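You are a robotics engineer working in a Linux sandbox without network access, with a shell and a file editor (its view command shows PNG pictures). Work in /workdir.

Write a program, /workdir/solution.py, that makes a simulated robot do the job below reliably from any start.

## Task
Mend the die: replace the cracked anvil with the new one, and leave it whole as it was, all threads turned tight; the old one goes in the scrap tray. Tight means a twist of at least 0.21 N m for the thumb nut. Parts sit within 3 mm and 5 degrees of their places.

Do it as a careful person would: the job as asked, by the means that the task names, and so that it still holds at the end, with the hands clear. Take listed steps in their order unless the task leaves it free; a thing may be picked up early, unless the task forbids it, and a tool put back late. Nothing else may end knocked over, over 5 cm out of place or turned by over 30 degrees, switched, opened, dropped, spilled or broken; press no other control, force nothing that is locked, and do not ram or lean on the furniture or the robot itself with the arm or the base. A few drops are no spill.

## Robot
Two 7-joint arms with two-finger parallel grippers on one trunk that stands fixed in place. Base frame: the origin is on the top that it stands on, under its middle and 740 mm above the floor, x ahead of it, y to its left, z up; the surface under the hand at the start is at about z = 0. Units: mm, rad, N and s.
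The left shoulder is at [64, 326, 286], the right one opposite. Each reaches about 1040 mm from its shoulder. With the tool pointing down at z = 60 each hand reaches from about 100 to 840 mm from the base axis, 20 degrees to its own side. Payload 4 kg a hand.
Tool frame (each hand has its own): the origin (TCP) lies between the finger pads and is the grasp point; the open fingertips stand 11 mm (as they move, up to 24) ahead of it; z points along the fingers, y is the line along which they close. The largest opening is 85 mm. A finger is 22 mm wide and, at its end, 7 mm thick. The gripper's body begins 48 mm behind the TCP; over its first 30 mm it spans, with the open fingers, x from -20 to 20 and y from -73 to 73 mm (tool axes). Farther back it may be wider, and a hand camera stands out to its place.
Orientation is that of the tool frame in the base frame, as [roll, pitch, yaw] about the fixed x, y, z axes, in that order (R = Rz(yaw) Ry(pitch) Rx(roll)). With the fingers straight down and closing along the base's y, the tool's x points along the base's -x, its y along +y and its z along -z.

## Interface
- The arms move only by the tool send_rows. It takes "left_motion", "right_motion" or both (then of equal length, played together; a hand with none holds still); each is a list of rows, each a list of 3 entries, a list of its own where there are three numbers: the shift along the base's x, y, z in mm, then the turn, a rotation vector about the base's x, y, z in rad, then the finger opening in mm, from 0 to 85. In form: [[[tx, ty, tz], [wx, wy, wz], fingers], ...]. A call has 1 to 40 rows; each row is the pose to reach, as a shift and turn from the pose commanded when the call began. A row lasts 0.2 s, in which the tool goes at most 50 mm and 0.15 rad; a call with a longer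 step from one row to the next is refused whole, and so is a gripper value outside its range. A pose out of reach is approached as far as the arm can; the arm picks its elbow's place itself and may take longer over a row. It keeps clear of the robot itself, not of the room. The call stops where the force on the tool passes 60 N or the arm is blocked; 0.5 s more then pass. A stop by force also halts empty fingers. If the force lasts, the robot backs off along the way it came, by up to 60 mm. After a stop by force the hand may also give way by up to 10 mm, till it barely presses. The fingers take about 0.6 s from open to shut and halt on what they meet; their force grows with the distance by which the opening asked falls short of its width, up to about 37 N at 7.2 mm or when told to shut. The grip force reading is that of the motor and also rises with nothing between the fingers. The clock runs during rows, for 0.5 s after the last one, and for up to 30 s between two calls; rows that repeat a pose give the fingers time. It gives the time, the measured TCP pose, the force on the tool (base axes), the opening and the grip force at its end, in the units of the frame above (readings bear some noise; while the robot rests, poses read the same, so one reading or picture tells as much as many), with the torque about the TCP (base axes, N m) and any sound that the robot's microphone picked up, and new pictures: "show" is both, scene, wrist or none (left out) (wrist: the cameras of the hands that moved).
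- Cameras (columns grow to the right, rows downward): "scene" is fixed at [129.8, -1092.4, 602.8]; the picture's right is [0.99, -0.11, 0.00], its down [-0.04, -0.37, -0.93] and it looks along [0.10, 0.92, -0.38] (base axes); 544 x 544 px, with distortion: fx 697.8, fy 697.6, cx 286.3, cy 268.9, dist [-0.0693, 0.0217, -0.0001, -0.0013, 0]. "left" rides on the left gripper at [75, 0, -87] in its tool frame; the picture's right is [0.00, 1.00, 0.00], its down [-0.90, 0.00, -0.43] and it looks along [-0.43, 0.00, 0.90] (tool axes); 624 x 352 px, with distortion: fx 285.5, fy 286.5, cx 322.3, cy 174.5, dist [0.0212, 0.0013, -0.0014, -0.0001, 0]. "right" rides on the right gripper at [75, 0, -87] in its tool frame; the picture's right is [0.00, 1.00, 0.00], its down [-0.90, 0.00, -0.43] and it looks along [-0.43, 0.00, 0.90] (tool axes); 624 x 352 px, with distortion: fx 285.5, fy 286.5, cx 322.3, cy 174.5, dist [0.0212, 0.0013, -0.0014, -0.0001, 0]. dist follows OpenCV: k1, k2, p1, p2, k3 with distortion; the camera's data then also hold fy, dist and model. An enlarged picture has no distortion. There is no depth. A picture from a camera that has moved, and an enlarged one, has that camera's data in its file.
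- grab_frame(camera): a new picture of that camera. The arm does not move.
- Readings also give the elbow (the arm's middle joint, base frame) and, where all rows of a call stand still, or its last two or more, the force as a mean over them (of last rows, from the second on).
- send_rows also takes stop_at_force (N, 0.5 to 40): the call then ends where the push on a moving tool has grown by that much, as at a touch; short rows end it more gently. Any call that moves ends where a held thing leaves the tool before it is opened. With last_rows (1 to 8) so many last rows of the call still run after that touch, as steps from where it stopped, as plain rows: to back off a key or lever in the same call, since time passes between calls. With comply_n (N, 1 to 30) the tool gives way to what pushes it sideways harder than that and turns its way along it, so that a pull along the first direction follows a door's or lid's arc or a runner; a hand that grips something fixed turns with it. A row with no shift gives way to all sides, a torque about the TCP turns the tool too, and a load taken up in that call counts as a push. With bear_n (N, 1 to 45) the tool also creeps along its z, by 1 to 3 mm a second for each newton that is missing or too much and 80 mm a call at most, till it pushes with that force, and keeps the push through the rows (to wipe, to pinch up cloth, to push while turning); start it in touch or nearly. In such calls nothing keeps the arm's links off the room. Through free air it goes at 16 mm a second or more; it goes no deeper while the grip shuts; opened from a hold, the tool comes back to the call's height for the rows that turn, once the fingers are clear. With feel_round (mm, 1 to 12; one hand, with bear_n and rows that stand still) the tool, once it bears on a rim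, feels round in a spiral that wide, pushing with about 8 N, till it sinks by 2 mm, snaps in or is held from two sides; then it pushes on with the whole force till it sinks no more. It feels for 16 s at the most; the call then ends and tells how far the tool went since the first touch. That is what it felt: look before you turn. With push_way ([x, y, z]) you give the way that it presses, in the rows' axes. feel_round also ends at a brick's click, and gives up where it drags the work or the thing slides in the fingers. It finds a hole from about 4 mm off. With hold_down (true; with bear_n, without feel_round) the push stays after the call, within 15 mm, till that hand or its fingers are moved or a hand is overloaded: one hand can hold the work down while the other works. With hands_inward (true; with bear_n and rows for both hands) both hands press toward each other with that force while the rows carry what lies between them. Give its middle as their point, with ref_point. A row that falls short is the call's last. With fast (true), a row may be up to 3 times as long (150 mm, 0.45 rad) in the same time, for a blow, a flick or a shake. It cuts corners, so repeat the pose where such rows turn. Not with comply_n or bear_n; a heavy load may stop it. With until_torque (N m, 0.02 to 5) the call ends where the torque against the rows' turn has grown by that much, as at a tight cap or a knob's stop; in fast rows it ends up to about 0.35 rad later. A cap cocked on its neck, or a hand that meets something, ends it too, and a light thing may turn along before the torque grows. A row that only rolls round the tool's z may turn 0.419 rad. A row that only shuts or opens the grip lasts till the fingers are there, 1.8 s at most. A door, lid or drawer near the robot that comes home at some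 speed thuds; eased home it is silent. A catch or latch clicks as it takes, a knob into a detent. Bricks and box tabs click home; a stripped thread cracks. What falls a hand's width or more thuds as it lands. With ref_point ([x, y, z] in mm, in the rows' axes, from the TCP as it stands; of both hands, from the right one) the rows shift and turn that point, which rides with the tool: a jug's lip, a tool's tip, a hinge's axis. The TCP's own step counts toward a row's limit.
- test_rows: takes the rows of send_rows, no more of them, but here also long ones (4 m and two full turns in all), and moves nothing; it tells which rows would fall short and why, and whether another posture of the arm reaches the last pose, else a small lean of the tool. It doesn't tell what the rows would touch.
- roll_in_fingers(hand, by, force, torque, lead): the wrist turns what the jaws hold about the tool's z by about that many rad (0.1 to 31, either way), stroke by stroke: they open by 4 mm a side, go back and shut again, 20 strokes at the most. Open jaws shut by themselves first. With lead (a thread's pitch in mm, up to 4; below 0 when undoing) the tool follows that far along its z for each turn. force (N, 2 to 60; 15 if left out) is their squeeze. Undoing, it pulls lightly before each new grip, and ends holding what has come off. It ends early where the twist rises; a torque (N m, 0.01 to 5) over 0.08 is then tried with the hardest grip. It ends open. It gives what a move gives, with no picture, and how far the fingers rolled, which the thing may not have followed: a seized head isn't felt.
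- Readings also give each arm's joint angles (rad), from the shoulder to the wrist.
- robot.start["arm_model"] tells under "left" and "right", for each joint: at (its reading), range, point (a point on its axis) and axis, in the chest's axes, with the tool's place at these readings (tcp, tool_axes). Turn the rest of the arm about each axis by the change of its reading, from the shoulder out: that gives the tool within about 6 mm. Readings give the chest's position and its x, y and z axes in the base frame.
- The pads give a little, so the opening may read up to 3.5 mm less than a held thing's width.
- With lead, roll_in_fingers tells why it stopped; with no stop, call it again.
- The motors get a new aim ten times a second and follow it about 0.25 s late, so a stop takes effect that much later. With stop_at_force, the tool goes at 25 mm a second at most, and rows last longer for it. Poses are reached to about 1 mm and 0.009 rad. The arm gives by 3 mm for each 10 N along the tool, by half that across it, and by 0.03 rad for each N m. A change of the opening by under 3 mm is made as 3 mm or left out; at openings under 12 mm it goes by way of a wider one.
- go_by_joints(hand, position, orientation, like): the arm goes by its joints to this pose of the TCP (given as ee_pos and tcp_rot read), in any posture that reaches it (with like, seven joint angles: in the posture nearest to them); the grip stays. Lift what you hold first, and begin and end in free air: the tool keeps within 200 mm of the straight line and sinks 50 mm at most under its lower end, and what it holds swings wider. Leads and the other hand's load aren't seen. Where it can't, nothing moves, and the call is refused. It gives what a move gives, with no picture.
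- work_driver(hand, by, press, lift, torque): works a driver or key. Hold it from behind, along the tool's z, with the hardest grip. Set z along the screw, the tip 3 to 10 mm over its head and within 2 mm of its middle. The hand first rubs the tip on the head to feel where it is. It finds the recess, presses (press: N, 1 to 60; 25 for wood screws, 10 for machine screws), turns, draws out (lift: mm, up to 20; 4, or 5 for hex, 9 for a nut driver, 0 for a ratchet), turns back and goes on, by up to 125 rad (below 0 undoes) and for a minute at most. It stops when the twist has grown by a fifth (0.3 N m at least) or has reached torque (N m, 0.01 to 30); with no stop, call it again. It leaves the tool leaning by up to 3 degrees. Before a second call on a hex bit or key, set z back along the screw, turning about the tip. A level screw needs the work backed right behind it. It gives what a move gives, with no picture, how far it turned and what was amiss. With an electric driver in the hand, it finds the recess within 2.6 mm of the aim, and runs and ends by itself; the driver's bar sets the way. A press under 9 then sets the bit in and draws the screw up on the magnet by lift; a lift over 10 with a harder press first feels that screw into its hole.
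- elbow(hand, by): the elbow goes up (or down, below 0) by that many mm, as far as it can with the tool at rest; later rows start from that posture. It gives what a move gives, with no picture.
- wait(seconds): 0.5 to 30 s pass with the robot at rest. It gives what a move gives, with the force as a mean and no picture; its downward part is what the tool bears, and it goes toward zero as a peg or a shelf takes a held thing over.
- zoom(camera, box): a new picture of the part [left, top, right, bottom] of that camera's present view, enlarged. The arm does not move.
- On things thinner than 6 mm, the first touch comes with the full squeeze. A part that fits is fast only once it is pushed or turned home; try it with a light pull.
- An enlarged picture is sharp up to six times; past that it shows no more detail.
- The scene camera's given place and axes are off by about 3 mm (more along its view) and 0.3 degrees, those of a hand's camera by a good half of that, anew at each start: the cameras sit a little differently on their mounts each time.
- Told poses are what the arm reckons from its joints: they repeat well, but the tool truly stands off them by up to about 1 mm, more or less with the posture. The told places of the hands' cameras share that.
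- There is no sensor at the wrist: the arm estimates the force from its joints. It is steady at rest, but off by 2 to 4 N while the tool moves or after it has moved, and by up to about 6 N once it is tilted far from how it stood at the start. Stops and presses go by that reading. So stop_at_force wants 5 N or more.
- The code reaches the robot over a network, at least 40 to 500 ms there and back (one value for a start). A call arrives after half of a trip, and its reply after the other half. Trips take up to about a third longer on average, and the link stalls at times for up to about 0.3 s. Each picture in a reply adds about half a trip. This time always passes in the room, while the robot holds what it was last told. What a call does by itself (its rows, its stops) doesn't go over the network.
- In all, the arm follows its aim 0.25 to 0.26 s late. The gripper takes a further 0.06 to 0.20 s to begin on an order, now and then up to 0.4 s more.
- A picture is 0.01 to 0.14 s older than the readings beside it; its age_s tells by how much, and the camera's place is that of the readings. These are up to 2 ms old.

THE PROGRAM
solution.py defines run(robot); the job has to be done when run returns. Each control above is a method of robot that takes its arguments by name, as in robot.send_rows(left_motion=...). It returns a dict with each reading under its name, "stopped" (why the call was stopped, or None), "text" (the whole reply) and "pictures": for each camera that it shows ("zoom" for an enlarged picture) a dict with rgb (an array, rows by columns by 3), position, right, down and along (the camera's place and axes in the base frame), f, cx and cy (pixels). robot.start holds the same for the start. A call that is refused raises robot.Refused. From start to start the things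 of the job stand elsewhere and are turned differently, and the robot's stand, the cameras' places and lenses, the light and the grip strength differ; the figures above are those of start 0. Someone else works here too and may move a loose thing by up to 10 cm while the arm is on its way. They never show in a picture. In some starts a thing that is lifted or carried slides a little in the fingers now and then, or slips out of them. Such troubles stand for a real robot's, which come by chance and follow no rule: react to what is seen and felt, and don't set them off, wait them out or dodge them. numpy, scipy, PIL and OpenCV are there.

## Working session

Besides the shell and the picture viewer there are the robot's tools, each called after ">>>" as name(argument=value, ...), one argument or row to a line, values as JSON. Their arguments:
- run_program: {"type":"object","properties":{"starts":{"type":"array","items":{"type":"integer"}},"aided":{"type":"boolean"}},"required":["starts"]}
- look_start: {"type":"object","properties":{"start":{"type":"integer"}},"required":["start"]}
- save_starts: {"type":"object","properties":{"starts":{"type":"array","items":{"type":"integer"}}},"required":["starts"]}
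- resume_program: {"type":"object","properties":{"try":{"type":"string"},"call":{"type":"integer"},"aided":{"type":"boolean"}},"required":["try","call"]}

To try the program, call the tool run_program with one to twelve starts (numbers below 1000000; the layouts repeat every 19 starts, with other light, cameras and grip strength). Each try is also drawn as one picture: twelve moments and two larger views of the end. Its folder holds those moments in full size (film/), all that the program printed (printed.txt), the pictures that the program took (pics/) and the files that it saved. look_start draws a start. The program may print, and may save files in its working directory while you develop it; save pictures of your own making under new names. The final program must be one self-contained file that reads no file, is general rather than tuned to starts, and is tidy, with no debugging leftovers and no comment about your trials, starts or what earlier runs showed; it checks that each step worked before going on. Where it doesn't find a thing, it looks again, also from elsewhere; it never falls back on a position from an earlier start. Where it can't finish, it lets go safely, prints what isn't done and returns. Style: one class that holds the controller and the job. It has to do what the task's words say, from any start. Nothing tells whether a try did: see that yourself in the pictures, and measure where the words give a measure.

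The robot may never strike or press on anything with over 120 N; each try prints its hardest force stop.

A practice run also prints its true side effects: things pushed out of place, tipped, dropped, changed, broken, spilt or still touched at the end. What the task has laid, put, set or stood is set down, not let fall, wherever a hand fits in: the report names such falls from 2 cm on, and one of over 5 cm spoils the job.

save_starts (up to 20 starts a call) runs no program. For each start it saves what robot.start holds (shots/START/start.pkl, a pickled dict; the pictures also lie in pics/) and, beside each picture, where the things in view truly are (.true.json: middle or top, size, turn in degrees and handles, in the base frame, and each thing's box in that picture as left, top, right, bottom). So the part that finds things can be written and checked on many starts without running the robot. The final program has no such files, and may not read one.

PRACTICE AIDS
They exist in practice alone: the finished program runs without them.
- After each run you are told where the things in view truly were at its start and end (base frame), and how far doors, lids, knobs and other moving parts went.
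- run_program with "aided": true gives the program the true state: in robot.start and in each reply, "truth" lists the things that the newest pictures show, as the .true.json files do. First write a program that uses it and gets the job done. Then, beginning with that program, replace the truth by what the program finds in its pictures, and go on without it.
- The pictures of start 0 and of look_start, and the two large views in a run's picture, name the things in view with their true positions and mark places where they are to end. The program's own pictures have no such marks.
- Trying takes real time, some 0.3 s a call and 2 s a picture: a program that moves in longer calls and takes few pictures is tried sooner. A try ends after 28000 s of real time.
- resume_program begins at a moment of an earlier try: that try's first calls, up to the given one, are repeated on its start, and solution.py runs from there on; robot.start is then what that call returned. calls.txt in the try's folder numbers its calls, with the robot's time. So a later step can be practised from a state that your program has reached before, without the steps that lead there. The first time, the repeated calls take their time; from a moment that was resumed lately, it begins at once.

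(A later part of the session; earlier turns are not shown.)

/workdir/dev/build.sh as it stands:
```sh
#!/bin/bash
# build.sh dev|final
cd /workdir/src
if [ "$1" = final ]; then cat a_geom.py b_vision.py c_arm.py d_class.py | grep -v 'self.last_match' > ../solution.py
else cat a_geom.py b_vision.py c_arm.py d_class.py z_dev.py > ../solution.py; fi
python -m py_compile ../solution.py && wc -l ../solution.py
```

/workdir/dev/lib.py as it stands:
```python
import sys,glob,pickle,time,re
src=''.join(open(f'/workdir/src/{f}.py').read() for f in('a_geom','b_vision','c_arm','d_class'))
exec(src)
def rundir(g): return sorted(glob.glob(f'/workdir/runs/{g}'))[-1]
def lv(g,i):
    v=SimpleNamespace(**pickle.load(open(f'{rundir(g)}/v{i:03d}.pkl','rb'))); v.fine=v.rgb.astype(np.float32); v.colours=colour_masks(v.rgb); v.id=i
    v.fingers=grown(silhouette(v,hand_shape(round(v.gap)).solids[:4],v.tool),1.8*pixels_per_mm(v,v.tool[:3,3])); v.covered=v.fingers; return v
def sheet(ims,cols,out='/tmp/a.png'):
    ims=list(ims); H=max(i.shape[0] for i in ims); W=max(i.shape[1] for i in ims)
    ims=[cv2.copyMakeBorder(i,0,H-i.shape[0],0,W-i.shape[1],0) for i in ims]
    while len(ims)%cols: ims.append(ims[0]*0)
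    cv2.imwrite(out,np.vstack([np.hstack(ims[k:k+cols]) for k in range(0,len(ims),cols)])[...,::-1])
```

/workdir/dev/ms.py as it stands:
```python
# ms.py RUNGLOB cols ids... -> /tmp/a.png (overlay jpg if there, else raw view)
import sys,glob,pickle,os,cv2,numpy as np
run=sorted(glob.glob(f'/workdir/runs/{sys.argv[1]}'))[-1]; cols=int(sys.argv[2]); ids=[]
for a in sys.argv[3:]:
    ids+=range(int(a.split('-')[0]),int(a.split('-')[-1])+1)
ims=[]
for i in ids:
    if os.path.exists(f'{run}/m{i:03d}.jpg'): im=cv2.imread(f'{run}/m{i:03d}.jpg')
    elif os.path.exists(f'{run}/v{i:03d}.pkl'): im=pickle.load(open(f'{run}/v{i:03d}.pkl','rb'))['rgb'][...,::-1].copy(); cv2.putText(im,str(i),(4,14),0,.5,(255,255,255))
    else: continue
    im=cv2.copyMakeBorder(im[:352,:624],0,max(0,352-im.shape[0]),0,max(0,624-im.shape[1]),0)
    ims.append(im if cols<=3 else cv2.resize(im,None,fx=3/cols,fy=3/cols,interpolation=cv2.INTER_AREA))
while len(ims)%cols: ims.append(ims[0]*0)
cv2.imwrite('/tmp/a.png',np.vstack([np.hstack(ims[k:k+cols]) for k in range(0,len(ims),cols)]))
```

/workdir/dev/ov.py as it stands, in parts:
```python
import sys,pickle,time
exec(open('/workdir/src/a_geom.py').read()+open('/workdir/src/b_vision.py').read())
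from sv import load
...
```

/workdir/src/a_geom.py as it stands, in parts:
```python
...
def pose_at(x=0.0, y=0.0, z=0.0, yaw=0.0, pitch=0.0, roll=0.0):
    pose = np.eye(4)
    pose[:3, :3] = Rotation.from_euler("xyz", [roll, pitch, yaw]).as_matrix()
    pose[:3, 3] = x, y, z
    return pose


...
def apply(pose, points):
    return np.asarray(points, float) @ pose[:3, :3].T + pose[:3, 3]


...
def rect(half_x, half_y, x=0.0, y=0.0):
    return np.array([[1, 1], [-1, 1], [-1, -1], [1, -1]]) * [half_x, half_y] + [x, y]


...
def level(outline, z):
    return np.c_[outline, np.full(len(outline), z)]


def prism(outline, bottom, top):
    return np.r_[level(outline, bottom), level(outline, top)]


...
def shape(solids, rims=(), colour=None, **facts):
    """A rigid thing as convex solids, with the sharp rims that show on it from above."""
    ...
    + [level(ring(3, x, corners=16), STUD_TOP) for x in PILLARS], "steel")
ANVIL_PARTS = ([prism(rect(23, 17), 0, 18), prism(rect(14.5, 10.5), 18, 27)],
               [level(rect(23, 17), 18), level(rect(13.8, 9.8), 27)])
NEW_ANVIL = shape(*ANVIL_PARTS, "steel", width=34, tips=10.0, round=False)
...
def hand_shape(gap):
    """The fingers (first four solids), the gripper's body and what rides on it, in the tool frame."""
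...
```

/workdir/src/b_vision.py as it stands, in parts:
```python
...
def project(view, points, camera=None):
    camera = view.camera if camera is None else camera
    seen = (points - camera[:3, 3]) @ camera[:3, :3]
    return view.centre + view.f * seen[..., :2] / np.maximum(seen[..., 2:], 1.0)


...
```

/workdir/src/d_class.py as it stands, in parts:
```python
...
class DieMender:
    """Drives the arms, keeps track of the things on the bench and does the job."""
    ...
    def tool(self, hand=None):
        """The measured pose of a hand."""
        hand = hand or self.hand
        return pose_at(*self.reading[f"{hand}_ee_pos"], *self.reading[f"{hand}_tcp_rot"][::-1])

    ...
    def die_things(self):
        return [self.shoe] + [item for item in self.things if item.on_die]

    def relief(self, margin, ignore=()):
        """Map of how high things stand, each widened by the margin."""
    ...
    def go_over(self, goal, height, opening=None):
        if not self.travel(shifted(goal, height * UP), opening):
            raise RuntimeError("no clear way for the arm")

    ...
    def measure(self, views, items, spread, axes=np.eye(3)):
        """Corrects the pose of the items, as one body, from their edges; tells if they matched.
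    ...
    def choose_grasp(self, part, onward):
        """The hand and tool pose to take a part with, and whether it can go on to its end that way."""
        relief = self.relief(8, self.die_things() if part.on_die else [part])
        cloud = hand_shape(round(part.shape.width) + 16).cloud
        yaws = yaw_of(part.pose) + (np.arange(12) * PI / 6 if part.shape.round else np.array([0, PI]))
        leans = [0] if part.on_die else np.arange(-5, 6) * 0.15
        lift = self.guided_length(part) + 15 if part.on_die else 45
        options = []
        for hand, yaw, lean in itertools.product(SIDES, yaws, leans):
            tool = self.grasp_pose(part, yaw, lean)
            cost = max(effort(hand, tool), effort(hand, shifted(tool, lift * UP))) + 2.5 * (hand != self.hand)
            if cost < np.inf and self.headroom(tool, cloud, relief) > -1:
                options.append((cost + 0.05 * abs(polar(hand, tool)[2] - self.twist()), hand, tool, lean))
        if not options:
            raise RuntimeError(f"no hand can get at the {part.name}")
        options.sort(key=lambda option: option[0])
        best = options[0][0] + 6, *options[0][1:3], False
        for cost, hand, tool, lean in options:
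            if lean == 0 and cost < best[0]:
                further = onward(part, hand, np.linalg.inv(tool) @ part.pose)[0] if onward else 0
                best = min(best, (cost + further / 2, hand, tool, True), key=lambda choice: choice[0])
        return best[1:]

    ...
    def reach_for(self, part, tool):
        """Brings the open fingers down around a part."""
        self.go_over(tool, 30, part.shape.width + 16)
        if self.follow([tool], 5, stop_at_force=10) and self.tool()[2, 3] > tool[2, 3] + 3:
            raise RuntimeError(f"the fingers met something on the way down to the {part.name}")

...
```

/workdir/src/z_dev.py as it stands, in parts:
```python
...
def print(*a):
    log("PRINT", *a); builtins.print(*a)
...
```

View /workdir/runs/014_start1/film.png

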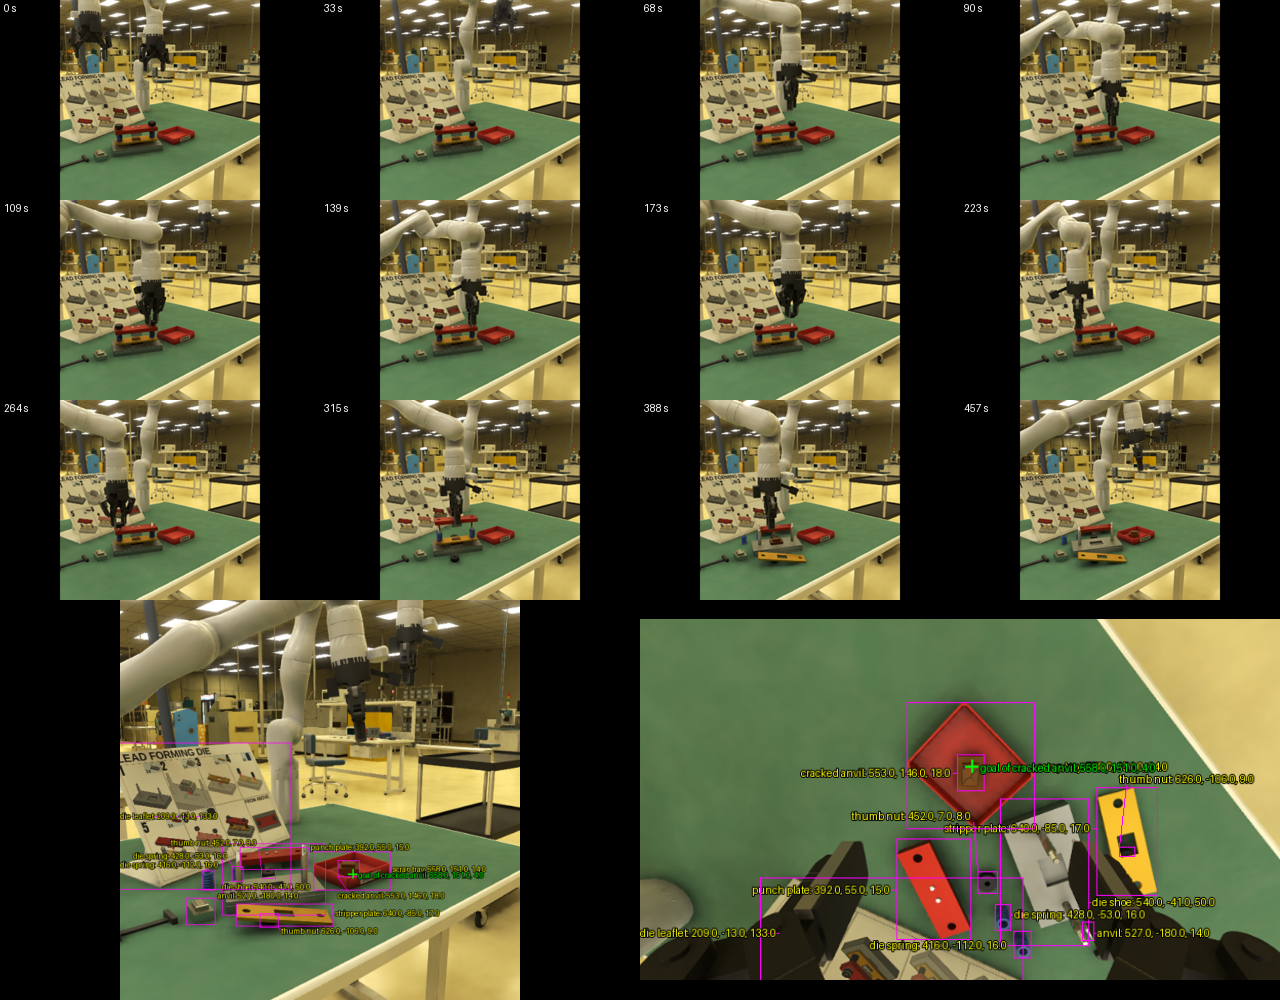

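```bash
cd /workdir && grep -n "left the tool" runs/014_start1/log.txt | cut -c150-500; sed -n '/STEP take_off punch/,/STEP take_off spring 2/p' runs/014_start1/log.txt | grep "#" | cut -c1-170 | sed -n 4,9p; sed -n '/STEP scrap/,/STEP put_on/p' runs/014_start1/log.txt | grep "#" | cut -c1-190; sed -n 186,193p runs/014_start1/calls.txt | cut -c1-250; python dev/ms.py 014_start1 2 29 30 35 36 37 38
```

```text
 hand): the held thing left the tool; the commanded pose is now the measured one
   # 130 t311 r send 7 10 [540.1,-39.4,89.4,67.61,-0.] err [0.24,-0.23,-0.29] F [1.8,-1.2,-0.6] T 0.01 g 66.40 q3,7 [-0.67,0.22]
   # 131 t313 r send 1  [540.1,-39.3,89.4,67.61,-0.] err [0.24,-0.13,-0.29] F [1.2,-1.3,0.] T 0.01 g 50.00 q3,7 [-0.67,0.22]
   # 132 t315 r send 8 30 [539.9,-38.7,125.,67.61,-0.] err [0.04,0.47,0.31] F [0.9,-0.4,-3.9] T -0.07 g 50.00 q3,7 [-0.69,0.24]
   # 134 t318 r send 10  [391.9,55.9,84.,67.61,-0.] err [-0.09,-0.08,0.47] F [1.5,-1.,-3.4] T -0.05 g 50.00 q3,7 [-0.65,-0.15]
   # 137 t320 r send 9 8 [391.7,57.,40.6,67.61,-0.29] err [-0.24,0.5,-0.18] F [-1.4,0.6,-2.2] T 0.13 g 50.00 q3,7 [-0.6,-0.18]
   # 138 t322 r send 9 6 [391.8,56.3,33.6,67.61,-0.29] err [0.,0.,0.] F [0.5,0.2,-3.4] T 0.10 g 50.00 q3,7 [-0.6,-0.19] stopped in row 7 (right hand): the force on the to
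STEP scrap cracked anvil # 210
   # 212 t420 r send 12  [542.2,-33.9,127.3,67.32,0.29] err [-0.33,-0.31,0.03] F [1.7,0.7,-0.2] T 0.05 g 50.00 q3,7 [-0.41,0.39]
   # 215 t422 r send 4  [539.6,-40.4,79.1,67.32,0.29] err [-0.4,-0.84,0.42] F [2.8,-0.5,0.1] T 0.10 g 50.00 q3,7 [-0.39,0.37]
   # 216 t424 r send 7 10 [540.,-40.1,48.3,67.32,0.29] err [0.,-0.54,-0.38] F [1.7,-1.,0.4] T 0.23 g 50.00 q3,7 [-0.38,0.36]
   # 217 t426 r send 1  [539.7,-40.,49.3,67.32,0.29] err [-0.3,-0.44,0.62] F [1.9,0.,-0.5] T 0.22 g 34.00 q3,7 [-0.38,0.36]
   # 218 t427 r send 3 30 [539.8,-39.7,62.5,67.32,0.29] err [-0.2,-0.14,-0.18] F [2.8,-0.8,-3.8] T -0.13 g 34.00 q3,7 [-0.38,0.36]
   # 220 t430 r send 13  [574.6,169.6,180.1,44.4,-8.42] err [-0.18,0.26,-0.14] F [1.9,-0.8,-2.1] T 0.05 g 34.00 q3,7 [-0.28,-0.08]
   # 223 t432 r send 6  [552.,148.,86.3,45.78,-8.59] err [-0.31,-0.05,0.75] F [0.3,-1.1,-2.2] T 0.14 g 34.00 q3,7 [-0.28,-0.11]
   # 225 t435 r send 9 8 [551.,145.6,44.4,45.78,-8.48] err [0.02,-0.71,-0.52] F [1.3,-2.,-5.2] T 0.23 g 34.00 q3,7 [-0.29,-0.14]
   # 226 t437 r send 9 6 [551.,146.1,40.1,45.78,-8.48] err [0.,0.,0.] F [1.5,-0.2,-2.7] T 0.12 g 34.00 q3,7 [-0.29,-0.14] stopped in row 6 (right hand): the force on the tool changed by as m
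   # 227 t438 r send 1  [551.1,146.2,40.3,45.72,-8.48] err [0.1,0.1,0.2] F [2.5,0.6,0.6] T 0.10 g 46.40 q3,7 [-0.29,-0.14]
   # 228 t440 r send 6 15 [551.2,146.4,70.4,45.78,-8.48] err [0.2,0.3,0.3] F [0.4,0.,-0.3] T -0.06 g 46.40 q3,7 [-0.3,-0.13]
   # 230 t441 r send 5  [566.8,163.,151.3,45.78,-8.48] err [0.25,0.29,-0.21] F [0.8,0.2,1.5] T -0.11 g 46.40 q3,7 [-0.3,-0.08]
STEP put_on new anvil # 231
186 377.6 s send_rows
187 379.6 s send_rows
188 381.3 s send_rows
189 384.9 s send_rows
190 385.2 s test_rows
191 386.6 s send_rows
192 387.8 s send_rows
193 389.8 s send_rows
```

View /tmp/a.png

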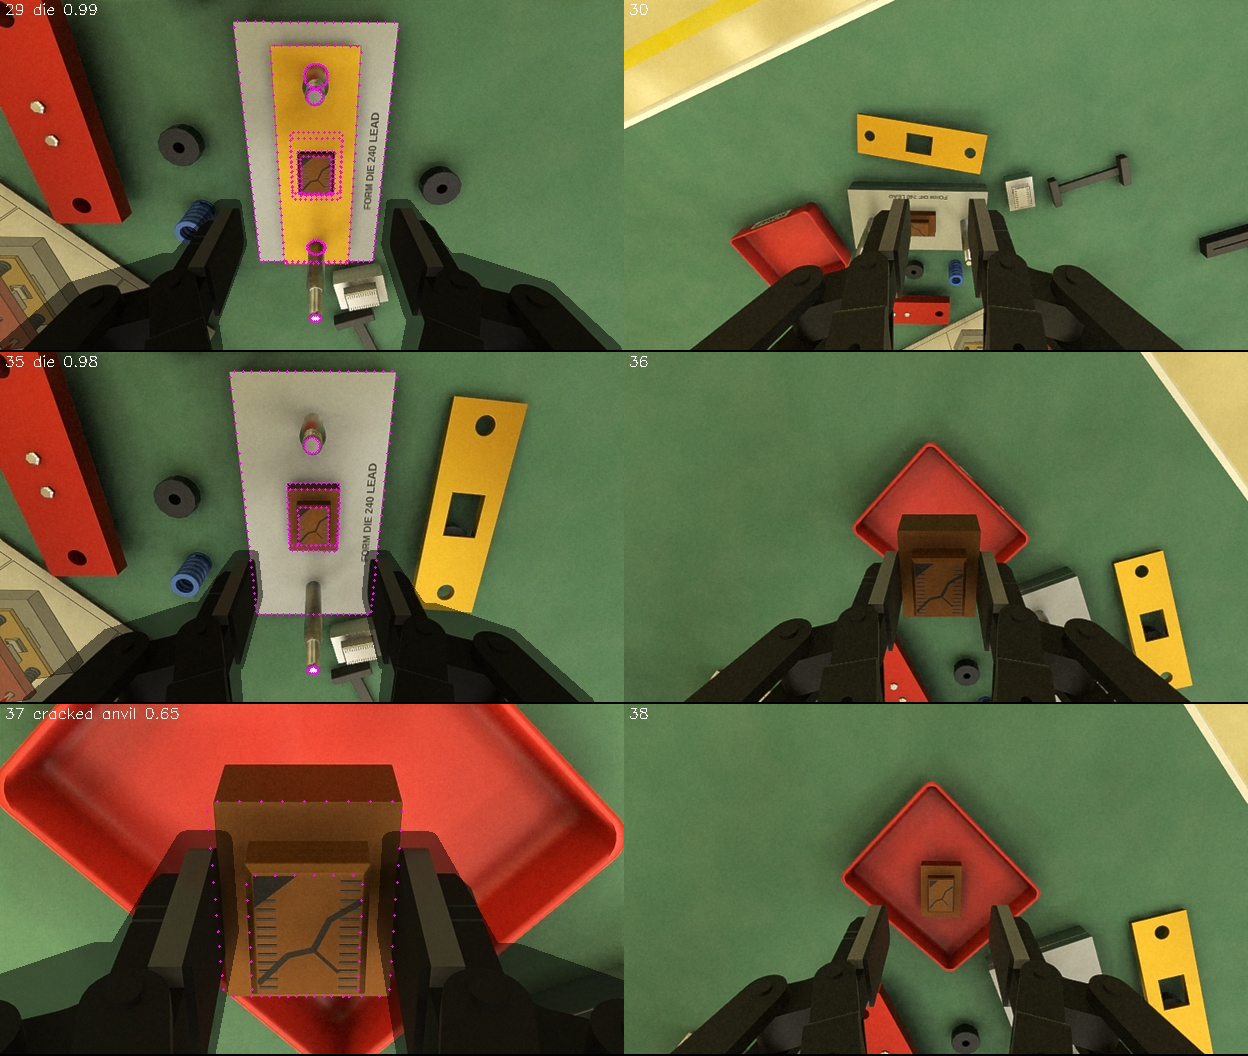

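```bash
cd /workdir && cat > /tmp/exp.py <<'E'
import numpy as np
def run(robot):
    r=robot.start
    def go(d,n,g,**k):
        r=robot.send_rows(right_motion=[[[float(x*(i+1)/n) for x in d],[0,0,0],g] for i in range(n)],**k)
        return r
    def st(tag,pic=True):
        r=robot.send_rows(right_motion=[[[0,0,0],[0,0,0],G]],show="wrist")
        t=[t for t in r.get("truth",[]) if t["name"]=="stripper plate"]
        print(tag,r["time_s"],r["right_ee_pos"],r["right_finger_gap"],r["right_finger_force"],[(x["centre"],x["yaw"],x["tilt"]) for x in t])
    G=66
    go([0,0,-39],8,66); G=0; st("closed")
    r=go([0,0,80],16,0,stop_at_force=30); st("lifted")
    for k in range(4):
        r=go([90*(-1)**k,-90*(-1)**k,0],8,0); print(r["stopped"]); 
        if r["stopped"]: print(r["text"][-400:]); break
        st("moved")
E
cp /tmp/exp.py solution.py
```

```text
(no output)
```

>>> resume_program(
  try="014_start1",
  call=186,
  aided=true,
)

```text
start 1: the program ran to its end; ended at 399 s after 12 calls; force stops 0; side effects: none; picture: runs/015_start1/film.png
truly, at the start (base frame, mm): die shoe middle [540.0, -41.0, 50.0], turned 67.0 degrees; anvil middle [527.0, -180.0, 14.0], turned -8.0 degrees; stripper plate middle [540.0, -41.0, 37.0], turned 67.0 degrees; die spring middle [516.0, -98.0, 56.0], turned 67.0 degrees; die spring middle [564.0, 17.0, 56.0], turned 67.0 degrees; punch plate middle [540.0, -41.0, 71.0], turned 67.0 degrees; thumb nut middle [516.0, -98.0, 94.0], turned 67.0 degrees; thumb nut middle [564.0, 17.0, 94.0], turned 67.0 degrees; cracked anvil middle [540.0, -41.0, 29.0], turned 67.0 degrees; scrap tray inside top [558.0, 151.0, 4.0], turned 91.0 degrees; scrap tray middle [558.0, 151.0, 14.0], turned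 91.0 degrees; die leaflet middle [209.0, -13.0, 133.0], turned 106.0 degrees; stripper rest middle [505.0, -270.0, 6.0], turned 90.0 degrees
truly, at the end (base frame, mm): die shoe middle [540.0, -41.0, 50.0], turned 67.0 degrees; anvil middle [527.0, -180.0, 14.0], turned -8.0 degrees; stripper plate middle [540.0, -41.0, 37.0], turned 67.0 degrees; die spring middle [416.0, -112.0, 16.0], turned 68.0 degrees; die spring middle [428.0, -53.0, 16.0], turned 69.0 degrees; punch plate middle [392.0, 55.0, 15.0], turned 67.0 degrees; thumb nut middle [621.0, -101.0, 8.0], turned -148.0 degrees; thumb nut middle [452.0, 7.0, 8.0], turned -129.0 degrees; cracked anvil middle [540.0, -41.0, 30.0], turned 67.0 degrees; scrap tray inside top [558.0, 151.0, 4.0], turned 91.0 degrees; scrap tray middle [558.0, 151.0, 14.0], turned 91.0 degrees; stripper rest middle [505.0, -270.0, 6.0], turned 90.0 degrees; die leaflet middle [209.0, -13.0, 133.0], turned 106.0 degrees
closed 381.5 [540.0, -40.1, 46.4] 49.6 45.0 [([541.0, -41.0, 37.0], 67.0, 0)]
lifted 386.5 [540.4, -39.4, 127.0] 0.0 33.1 [([540.0, -41.0, 37.0], 67.0, 0)]
None
moved 389.6 [630.2, -129.7, 127.3] 0.0 32.7 [([540.0, -41.0, 37.0], 67.0, 0)]
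None
moved 392.6 [540.3, -39.5, 127.0] 0.0 32.8 [([540.0, -41.0, 37.0], 67.0, 0)]
None
moved 395.7 [630.3, -129.4, 126.7] 0.0 32.4 [([540.0, -41.0, 37.0], 67.0, 0)]
None
moved 398.8 [540.9, -39.4, 126.7] 0.0 32.9 [([540.0, -41.0, 37.0], 67.0, 0)]
```

```bash
cd /workdir
cat > dev/t2.py <<'E'
exec(open('/workdir/dev/lib.py').read())
v=lv('014_start1',37); P=v.poses['cracked anvil']
ims=[]
for z in (27,25,18,0):
    xs=np.arange(-30,30,0.1); ys=np.arange(-24,24,0.1)
    X,Y=np.meshgrid(xs,ys); px=project(v,apply(P,np.c_[X.ravel(),Y.ravel(),np.full(X.size,z)])).reshape(*X.shape,2).astype(np.float32)
    im=cv2.remap(v.rgb,px,None,cv2.INTER_CUBIC); im=np.clip(im*1.6,0,255).astype(np.uint8)
    for k in range(-30,30,1):
        L=14 if k%5==0 else 5
        cv2.line(im,(300+k*10,240-L),(300+k*10,240+L),(255,255,255),1); cv2.line(im,(300-L,240+k*10),(300+L,240+k*10),(255,255,255),1)
    cv2.putText(im,f'z{z}',(4,14),0,.5,(255,255,255)); ims.append(im)
sheet(ims,2)
E
python dev/t2.py
```

```text
(no output)
```

View /tmp/a.png

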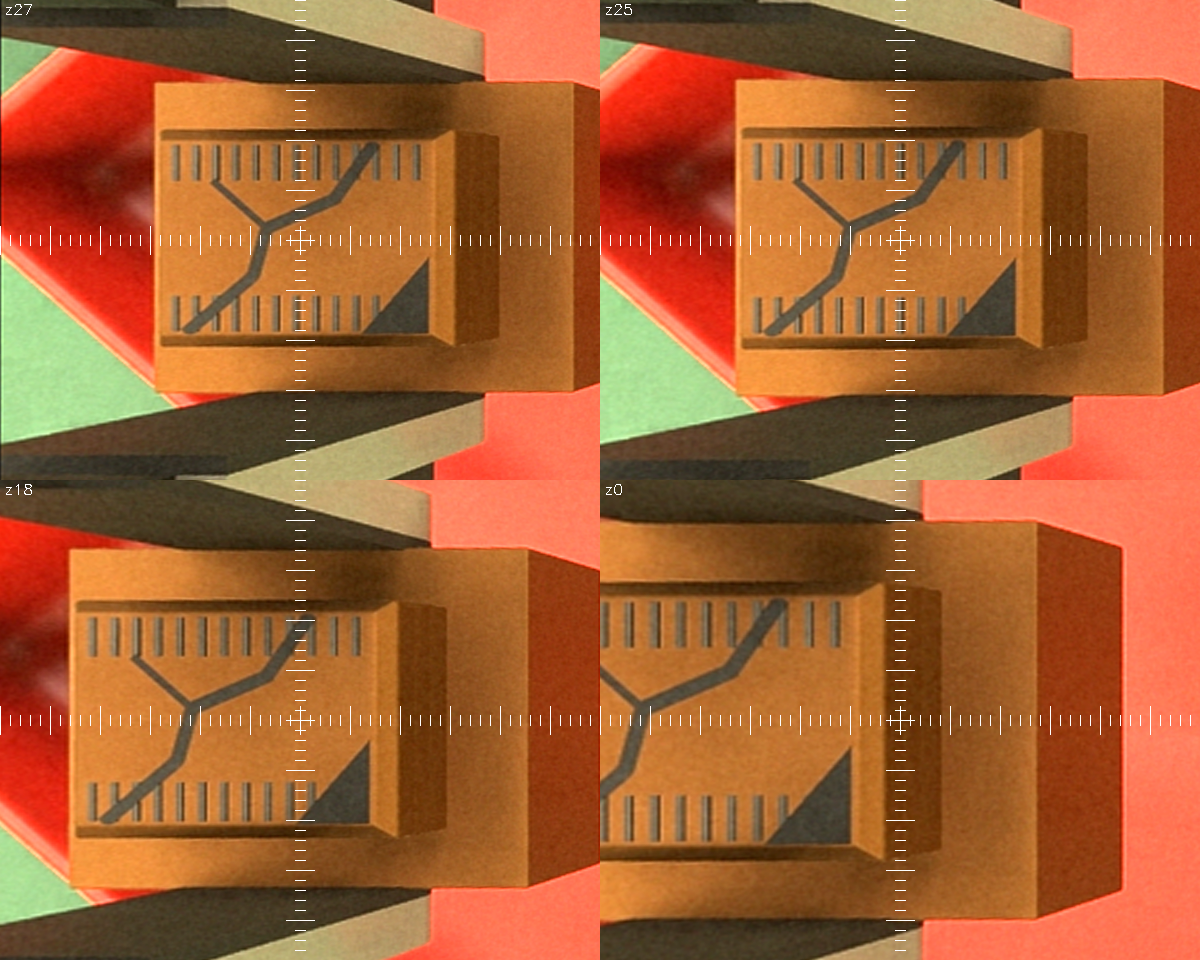

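```bash
cd /workdir && cat > dev/ed.py <<'E'
def sub(f,a,b):
    f={'g':'src/a_geom.py','v':'src/b_vision.py','c':'src/c_arm.py','d':'src/d_class.py','z':'src/z_dev.py'}[f]
    s=open('/workdir/'+f).read(); assert s.count(a)==1,(f,a[:60],s.count(a)); open('/workdir/'+f,'w').write(s.replace(a,b))
E
python - <<'E'
exec(open('dev/ed.py').read())
sub('g','''ANVIL_PARTS = ([prism(rect(23, 17), 0, 18), prism(rect(14.5, 10.5), 18, 27)],
               [level(rect(23, 17), 18), level(rect(13.8, 9.8), 27)])''',
'''ANVIL_PARTS = ([prism(rect(23, 17), 0, 18), np.r_[prism(rect(15, 11), 18, 25.5), level(rect(13.5, 9.5), 27)]],
               [level(rect(23, 17), 18), level(rect(23, 17), 0.5), level(rect(15, 11), 25.5), level(rect(13.5, 9.5), 27)])''')
sub('d',"relief = self.relief(8, self.die_things() if part.on_die else [part])\n        cloud = hand_shape(round(part.shape.width) + 16).cloud","relief = self.relief(4, self.die_things() if part.on_die else [part])\n        cloud = hand_shape(round(part.shape.width) + 10).cloud")
sub('d',"self.go_over(tool, 30, part.shape.width + 16)","self.go_over(tool, 30, part.shape.width + 10)")
E
dev/build.sh dev
cat > dev/t3.py <<'E'
exec(open('/workdir/dev/lib.py').read())
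class R: start={'left_ee_pos':[0,0,0],'left_tcp_rot':[0,0,0],'right_ee_pos':[0,0,0],'right_tcp_rot':[0,0,0]}
m=DieMender(R); v=lv('014_start1',37); a=m.old_anvil; m.held=a
for d in ((0,0,0),(2,0,0),(0,0,3),(-3,0,2)):
    a.pose=v.poses['cracked anvil']@pose_at(*d); m.measure([v],[a],(4,.4,4,0,.12,0),v.tool[:3,:3]); print(m.last_match[0].round(2),(np.linalg.inv(v.poses['cracked anvil'])@a.pose)[:3,3].round(2),np.degrees(m.last_match[1][4]).round(1))
E
python dev/t3.py
```

```text
1260 ../solution.py
0.87 [-0.09 -0.26  1.25] -0.7
0.87 [-0.08 -0.26  1.25] -0.7
0.87 [-0.07 -0.27  1.26] -0.7
0.87 [-0.09 -0.26  1.25] -0.7
```

>>> run_program(
  starts=[6,7,8,9,11,12],
  aided=true,
)

```text
start 6: the program ran to its end; ended at 1048 s after 599 calls; force stops 0; side effects: none; picture: runs/016_start6/film.png
truly, at the start (base frame, mm): die shoe middle [583.0, 89.0, 50.0], turned 139.0 degrees; anvil middle [439.0, -55.0, 14.0], turned 63.0 degrees; stripper plate middle [583.0, 89.0, 37.0], turned 139.0 degrees; die spring middle [630.0, 48.0, 56.0], turned 139.0 degrees; die spring middle [537.0, 130.0, 56.0], turned 139.0 degrees; punch plate middle [583.0, 89.0, 71.0], turned 139.0 degrees; thumb nut middle [630.0, 48.0, 94.0], turned 139.0 degrees; thumb nut middle [537.0, 130.0, 94.0], turned 139.0 degrees; cracked anvil middle [583.0, 89.0, 29.0], turned 139.0 degrees; scrap tray inside top [263.0, 153.0, 4.0], turned -148.0 degrees; die leaflet middle [550.0, -286.0, 133.0], turned -169.0 degrees; scrap tray middle [263.0, 153.0, 14.0], turned -148.0 degrees
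truly, at the end (base frame, mm): die shoe middle [583.0, 88.0, 50.0], turned 139.0 degrees; anvil middle [584.0, 88.0, 30.0], turned 139.0 degrees; stripper plate middle [584.0, 88.0, 37.0], turned 139.0 degrees; die spring middle [630.0, 47.0, 55.0], turned 135.0 degrees; die spring middle [537.0, 129.0, 57.0], turned 161.0 degrees; punch plate middle [584.0, 89.0, 71.0], turned 139.0 degrees; thumb nut middle [630.0, 48.0, 93.0], turned 113.0 degrees; thumb nut middle [537.0, 129.0, 95.0], turned -75.0 degrees; cracked anvil middle [265.0, 153.0, 18.0], turned 145.0 degrees; scrap tray inside top [263.0, 153.0, 4.0], turned -148.0 degrees
Setback: no free spot for the punch plate.
Setback: the spring 1 does not sit on its seat.
end 1048.0 599

start 7: the program ran to its end; ended at 475 s after 234 calls; force stops 0; side effects: die stripper is still touched; picture: runs/016_start7/film.png
truly, at the start (base frame, mm): die shoe middle [475.0, -58.0, 50.0], turned 87.0 degrees; anvil middle [449.0, 92.0, 14.0], turned 178.0 degrees; stripper plate middle [475.0, -58.0, 37.0], turned 87.0 degrees; die spring middle [471.0, -119.0, 56.0], turned 87.0 degrees; die spring middle [478.0, 4.0, 56.0], turned 87.0 degrees; punch plate middle [475.0, -58.0, 71.0], turned 87.0 degrees; thumb nut middle [471.0, -119.0, 94.0], turned 87.0 degrees; thumb nut middle [478.0, 4.0, 94.0], turned 87.0 degrees; cracked anvil middle [475.0, -58.0, 29.0], turned 87.0 degrees; scrap tray inside top [556.0, 335.0, 4.0], turned 80.0 degrees; stripper rest middle [505.0, -220.0, 6.0], turned 90.0 degrees; die leaflet middle [234.0, 40.0, 133.0], turned 80.0 degrees; scrap tray middle [556.0, 335.0, 14.0], turned 80.0 degrees
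truly, at the end (base frame, mm): die shoe middle [475.0, -58.0, 50.0], turned 87.0 degrees; anvil middle [449.0, 92.0, 14.0], turned 178.0 degrees; stripper plate middle [644.0, -149.0, 47.0], turned 87.0 degrees; die spring middle [572.0, -111.0, 16.0], turned 87.0 degrees; die spring middle [381.0, 8.0, 16.0], turned 87.0 degrees; punch plate middle [356.0, -173.0, 15.0], turned 87.0 degrees; thumb nut middle [380.0, -52.0, 8.0], turned -56.0 degrees; thumb nut middle [648.0, -92.0, 8.0], turned -120.0 degrees; cracked anvil middle [475.0, -58.0, 30.0], turned 87.0 degrees; scrap tray inside top [556.0, 335.0, 4.0], turned 80.0 degrees; stripper rest middle [505.0, -220.0, 6.0], turned 90.0 degrees; card block middle [330.0, -400.0, 7.0], turned 2.0 degrees; die leaflet middle [234.0, 40.0, 133.0], turned 80.0 degrees
Setback: the stripper plate did not touch down where expected.
Setback: the stripper plate did not touch down where expected.
Setback: the stripper plate did not touch down where expected.
Setback: the stripper plate did not touch down where expected.
Setback: the stripper plate did not touch down where expected.
Traceback (most recent call last):
  File "solution.py", line 1258, in run
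    try: Dev(spy).mend()
         ~~~~~~~~~~~~~^^
  File "solution.py", line 1184, in mend
    self.persist(self.take_off, part)
    ~~~~~~~~~~~~^^^^^^^^^^^^^^^^^^^^^
  File "solution.py", line 1253, in persist
    return super().persist(step, *parts)
           ~~~~~~~~~~~~~~~^^^^^^^^^^^^^^
  File "solution.py", line 1178, in persist
    raise RuntimeError("too many setbacks")
RuntimeError: too many setbacks

end 474.5 234

start 8: the program ran to its end; ended at 1151 s after 587 calls; force stops 0; side effects: none; picture: runs/016_start8/film.png
truly, at the start (base frame, mm): die shoe middle [601.0, 117.0, 50.0], turned 101.0 degrees; anvil middle [401.0, -83.0, 14.0], turned -114.0 degrees; stripper plate middle [601.0, 117.0, 37.0], turned 101.0 degrees; die spring middle [614.0, 56.0, 56.0], turned 101.0 degrees; die spring middle [589.0, 177.0, 56.0], turned 101.0 degrees; punch plate middle [601.0, 117.0, 71.0], turned 101.0 degrees; thumb nut middle [614.0, 56.0, 94.0], turned 101.0 degrees; thumb nut middle [589.0, 177.0, 94.0], turned 101.0 degrees; cracked anvil middle [601.0, 117.0, 29.0], turned 101.0 degrees; scrap tray inside top [439.0, 166.0, 4.0], turned -27.0 degrees; die leaflet middle [190.0, 51.0, 133.0], turned 97.0 degrees; scrap tray middle [439.0, 166.0, 14.0], turned -27.0 degrees; stripper rest middle [505.0, -220.0, 6.0], turned 90.0 degrees
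truly, at the end (base frame, mm): die shoe middle [601.0, 116.0, 50.0], turned 101.0 degrees; anvil middle [602.0, 116.0, 30.0], turned -79.0 degrees; stripper plate middle [601.0, 117.0, 37.0], turned 102.0 degrees; die spring middle [613.0, 55.0, 55.0], turned 100.0 degrees; die spring middle [590.0, 177.0, 58.0], turned 95.0 degrees; punch plate middle [601.0, 116.0, 71.0], turned 101.0 degrees; thumb nut middle [613.0, 55.0, 93.0], turned -16.0 degrees; thumb nut middle [589.0, 177.0, 96.0], turned 57.0 degrees; cracked anvil middle [437.0, 168.0, 18.0], turned 154.0 degrees; scrap tray inside top [439.0, 166.0, 4.0], turned -27.0 degrees; scrap tray middle [439.0, 166.0, 14.0], turned -27.0 degrees; die leaflet middle [190.0, 51.0, 133.0], turned 97.0 degrees
Setback: the thumb nut 2 is not down on the plate.
Setback: the thumb nut 2 is not down on the plate.
Setback: the thumb nut 2 is not down on the plate.
Setback: the thumb nut 2 is not down on the plate.
Setback: the thumb nut 2 is not down on the plate.
Traceback (most recent call last):
  File "solution.py", line 1258, in run
    try: Dev(spy).mend()
         ~~~~~~~~~~~~~^^
  File "solution.py", line 1189, in mend
    self.persist(self.tighten, part)
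    ~~~~~~~~~~~~^^^^^^^^^^^^^^^^^^^^
  File "solution.py", line 1253, in persist
    return super().persist(step, *parts)
           ~~~~~~~~~~~~~~~^^^^^^^^^^^^^^
  File "solution.py", line 1178, in persist
    raise RuntimeError("too many setbacks")
RuntimeError: too many setbacks

end 1151.4 587

start 9: the program ran to its end; ended at 909 s after 512 calls; force stops 0; side effects: none; picture: runs/016_start9/film.png
truly, at the start (base frame, mm): die shoe middle [311.0, 91.0, 50.0], turned -69.0 degrees; anvil middle [162.0, -1.0, 14.0], turned -56.0 degrees; stripper plate middle [311.0, 91.0, 37.0], turned -69.0 degrees; die spring middle [289.0, 149.0, 56.0], turned -69.0 degrees; die spring middle [333.0, 33.0, 56.0], turned -69.0 degrees; punch plate middle [311.0, 91.0, 71.0], turned -69.0 degrees; thumb nut middle [289.0, 149.0, 94.0], turned -69.0 degrees; thumb nut middle [333.0, 33.0, 94.0], turned -69.0 degrees; cracked anvil middle [311.0, 91.0, 29.0], turned -69.0 degrees; scrap tray inside top [235.0, -175.0, 4.0], turned 41.0 degrees; card block middle [370.0, 450.0, 7.0], turned -178.0 degrees; die leaflet middle [581.0, 42.0, 133.0], turned -108.0 degrees; scrap tray middle [235.0, -175.0, 14.0], turned 41.0 degrees; alcohol dispenser middle [530.0, 670.0, 46.0], turned 176.0 degrees; stripper rest middle [195.0, 270.0, 6.0], turned -90.0 degrees
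truly, at the end (base frame, mm): die shoe middle [311.0, 91.0, 50.0], turned -69.0 degrees; anvil middle [311.0, 91.0, 30.0], turned -69.0 degrees; stripper plate middle [311.0, 92.0, 37.0], turned -69.0 degrees; die spring middle [289.0, 150.0, 57.0], turned -44.0 degrees; die spring middle [333.0, 34.0, 55.0], turned -69.0 degrees; punch plate middle [311.0, 92.0, 71.0], turned -69.0 degrees; thumb nut middle [289.0, 149.0, 95.0], turned -36.0 degrees; thumb nut middle [333.0, 33.0, 93.0], turned -130.0 degrees; cracked anvil middle [250.0, -172.0, 18.0], turned -142.0 degrees; scrap tray inside top [235.0, -175.0, 4.0], turned 41.0 degrees; card block middle [370.0, 450.0, 7.0], turned -178.0 degrees; alcohol dispenser middle [530.0, 670.0, 46.0], turned 176.0 degrees
Setback: the fingers did not close on the thumb nut 2.
Setback: the thumb nut 2 was not where it had been.
end 908.5 512

start 11: the program ran to its end; ended at 1420 s after 635 calls; force stops 0; side effects: none; picture: runs/016_start11/film.png
truly, at the start (base frame, mm): die shoe middle [510.0, 95.0, 50.0], turned -101.0 degrees; anvil middle [392.0, 80.0, 14.0], turned -43.0 degrees; stripper plate middle [510.0, 95.0, 37.0], turned -101.0 degrees; die spring middle [521.0, 156.0, 56.0], turned -101.0 degrees; die spring middle [498.0, 34.0, 56.0], turned -101.0 degrees; punch plate middle [510.0, 95.0, 71.0], turned -101.0 degrees; thumb nut middle [521.0, 156.0, 94.0], turned -101.0 degrees; thumb nut middle [498.0, 34.0, 94.0], turned -101.0 degrees; cracked anvil middle [510.0, 95.0, 29.0], turned -101.0 degrees; scrap tray inside top [179.0, 121.0, 4.0], turned 140.0 degrees; die leaflet middle [570.0, -222.0, 133.0], turned -170.0 degrees; scrap tray middle [179.0,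 121.0, 14.0], turned 140.0 degrees; stripper rest middle [670.0, 105.0, 6.0], turned -180.0 degrees
truly, at the end (base frame, mm): die shoe middle [510.0, 95.0, 50.0], turned -101.0 degrees; anvil middle [510.0, 95.0, 30.0], turned -101.0 degrees; stripper plate middle [510.0, 95.0, 38.0], turned -101.0 degrees; die spring middle [522.0, 156.0, 54.0], turned -101.0 degrees; die spring middle [498.0, 34.0, 59.0], turned -101.0 degrees; punch plate middle [510.0, 95.0, 72.0], turned -102.0 degrees; thumb nut middle [522.0, 156.0, 92.0], turned -29.0 degrees; thumb nut middle [498.0, 34.0, 97.0], turned 153.0 degrees; cracked anvil middle [181.0, 116.0, 18.0], turned -63.0 degrees; scrap tray inside top [179.0, 121.0, 4.0], turned 140.0 degrees; stripper rest middle [670.0, 105.0, 6.0], turned -180.0 degrees; die leaflet middle [570.0, -222.0, 133.0], turned -170.0 degrees; scrap tray middle [179.0, 121.0, 14.0], turned 140.0 degrees; card block middle [850.0, -70.0, 7.0], turned 92.0 degrees
Setback: the thumb nut 2 is not down on the plate.
Setback: the thumb nut 2 is not down on the plate.
Setback: the thumb nut 2 is not down on the plate.
Setback: the thumb nut 2 is not down on the plate.
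Setback: the thumb nut 2 is not down on the plate.
Traceback (most recent call last):
  File "solution.py", line 1258, in run
    try: Dev(spy).mend()
         ~~~~~~~~~~~~~^^
  File "solution.py", line 1189, in mend
    self.persist(self.tighten, part)
    ~~~~~~~~~~~~^^^^^^^^^^^^^^^^^^^^
  File "solution.py", line 1253, in persist
    return super().persist(step, *parts)
           ~~~~~~~~~~~~~~~^^^^^^^^^^^^^^
  File "solution.py", line 1178, in persist
    raise RuntimeError("too many setbacks")
RuntimeError: too many setbacks

end 1419.5 635

start 12: the program ran to its end; ended at 1274 s after 684 calls; force stops 0; side effects: none; picture: runs/016_start12/film.png
truly, at the start (base frame, mm): die shoe middle [418.0, -200.0, 50.0], turned 49.0 degrees; anvil middle [650.0, -34.0, 14.0], turned 15.0 degrees; stripper plate middle [418.0, -200.0, 37.0], turned 49.0 degrees; die spring middle [377.0, -247.0, 56.0], turned 49.0 degrees; die spring middle [459.0, -154.0, 56.0], turned 49.0 degrees; punch plate middle [418.0, -200.0, 71.0], turned 49.0 degrees; thumb nut middle [377.0, -247.0, 94.0], turned 49.0 degrees; thumb nut middle [459.0, -154.0, 94.0], turned 49.0 degrees; cracked anvil middle [418.0, -200.0, 29.0], turned 49.0 degrees; scrap tray inside top [385.0, 28.0, 4.0], turned 57.0 degrees; stripper rest middle [455.0, -370.0, 6.0], turned 90.0 degrees; scrap tray middle [385.0, 28.0, 14.0], turned 57.0 degrees; die leaflet middle [177.0, -52.0, 133.0], turned 86.0 degrees
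truly, at the end (base frame, mm): die shoe middle [418.0, -200.0, 50.0], turned 49.0 degrees; anvil middle [418.0, -199.0, 30.0], turned 49.0 degrees; stripper plate middle [418.0, -200.0, 38.0], turned 49.0 degrees; die spring middle [376.0, -247.0, 59.0], turned 56.0 degrees; die spring middle [459.0, -154.0, 54.0], turned 25.0 degrees; punch plate middle [417.0, -200.0, 71.0], turned 48.0 degrees; thumb nut middle [377.0, -246.0, 97.0], turned -122.0 degrees; thumb nut middle [459.0, -153.0, 92.0], turned 92.0 degrees; cracked anvil middle [383.0, 26.0, 18.0], turned 57.0 degrees; scrap tray inside top [385.0, 28.0, 4.0], turned 57.0 degrees; stripper rest middle [455.0, -370.0, 6.0], turned 90.0 degrees; die leaflet middle [177.0, -52.0, 133.0], turned 86.0 degrees; scrap tray middle [385.0, 28.0, 14.0], turned 57.0 degrees; card block middle [280.0, -550.0, 7.0], turned 2.0 degrees
Setback: the spring 2 does not sit on its seat.
Setback: the spring 2 does not sit on its seat.
Setback: the spring 2 does not sit on its seat.
Setback: the spring 2 does not sit on its seat.
Setback: the thumb nut 2 is not down on the plate.
Setback: the thumb nut 2 is not down on the plate.
Setback: the thumb nut 2 is not down on the plate.
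Setback: the thumb nut 2 is not down on the plate.
Setback: the thumb nut 2 is not down on the plate.
Traceback (most recent call last):
  File "solution.py", line 1258, in run
    try: Dev(spy).mend()
         ~~~~~~~~~~~~~^^
  File "solution.py", line 1189, in mend
    self.persist(self.tighten, part)
    ~~~~~~~~~~~~^^^^^^^^^^^^^^^^^^^^
  File "solution.py", line 1253, in persist
    return super().persist(step, *parts)
           ~~~~~~~~~~~~~~~^^^^^^^^^^^^^^
  File "solution.py", line 1178, in persist
    raise RuntimeError("too many setbacks")
RuntimeError: too many setbacks

end 1273.5 684
```

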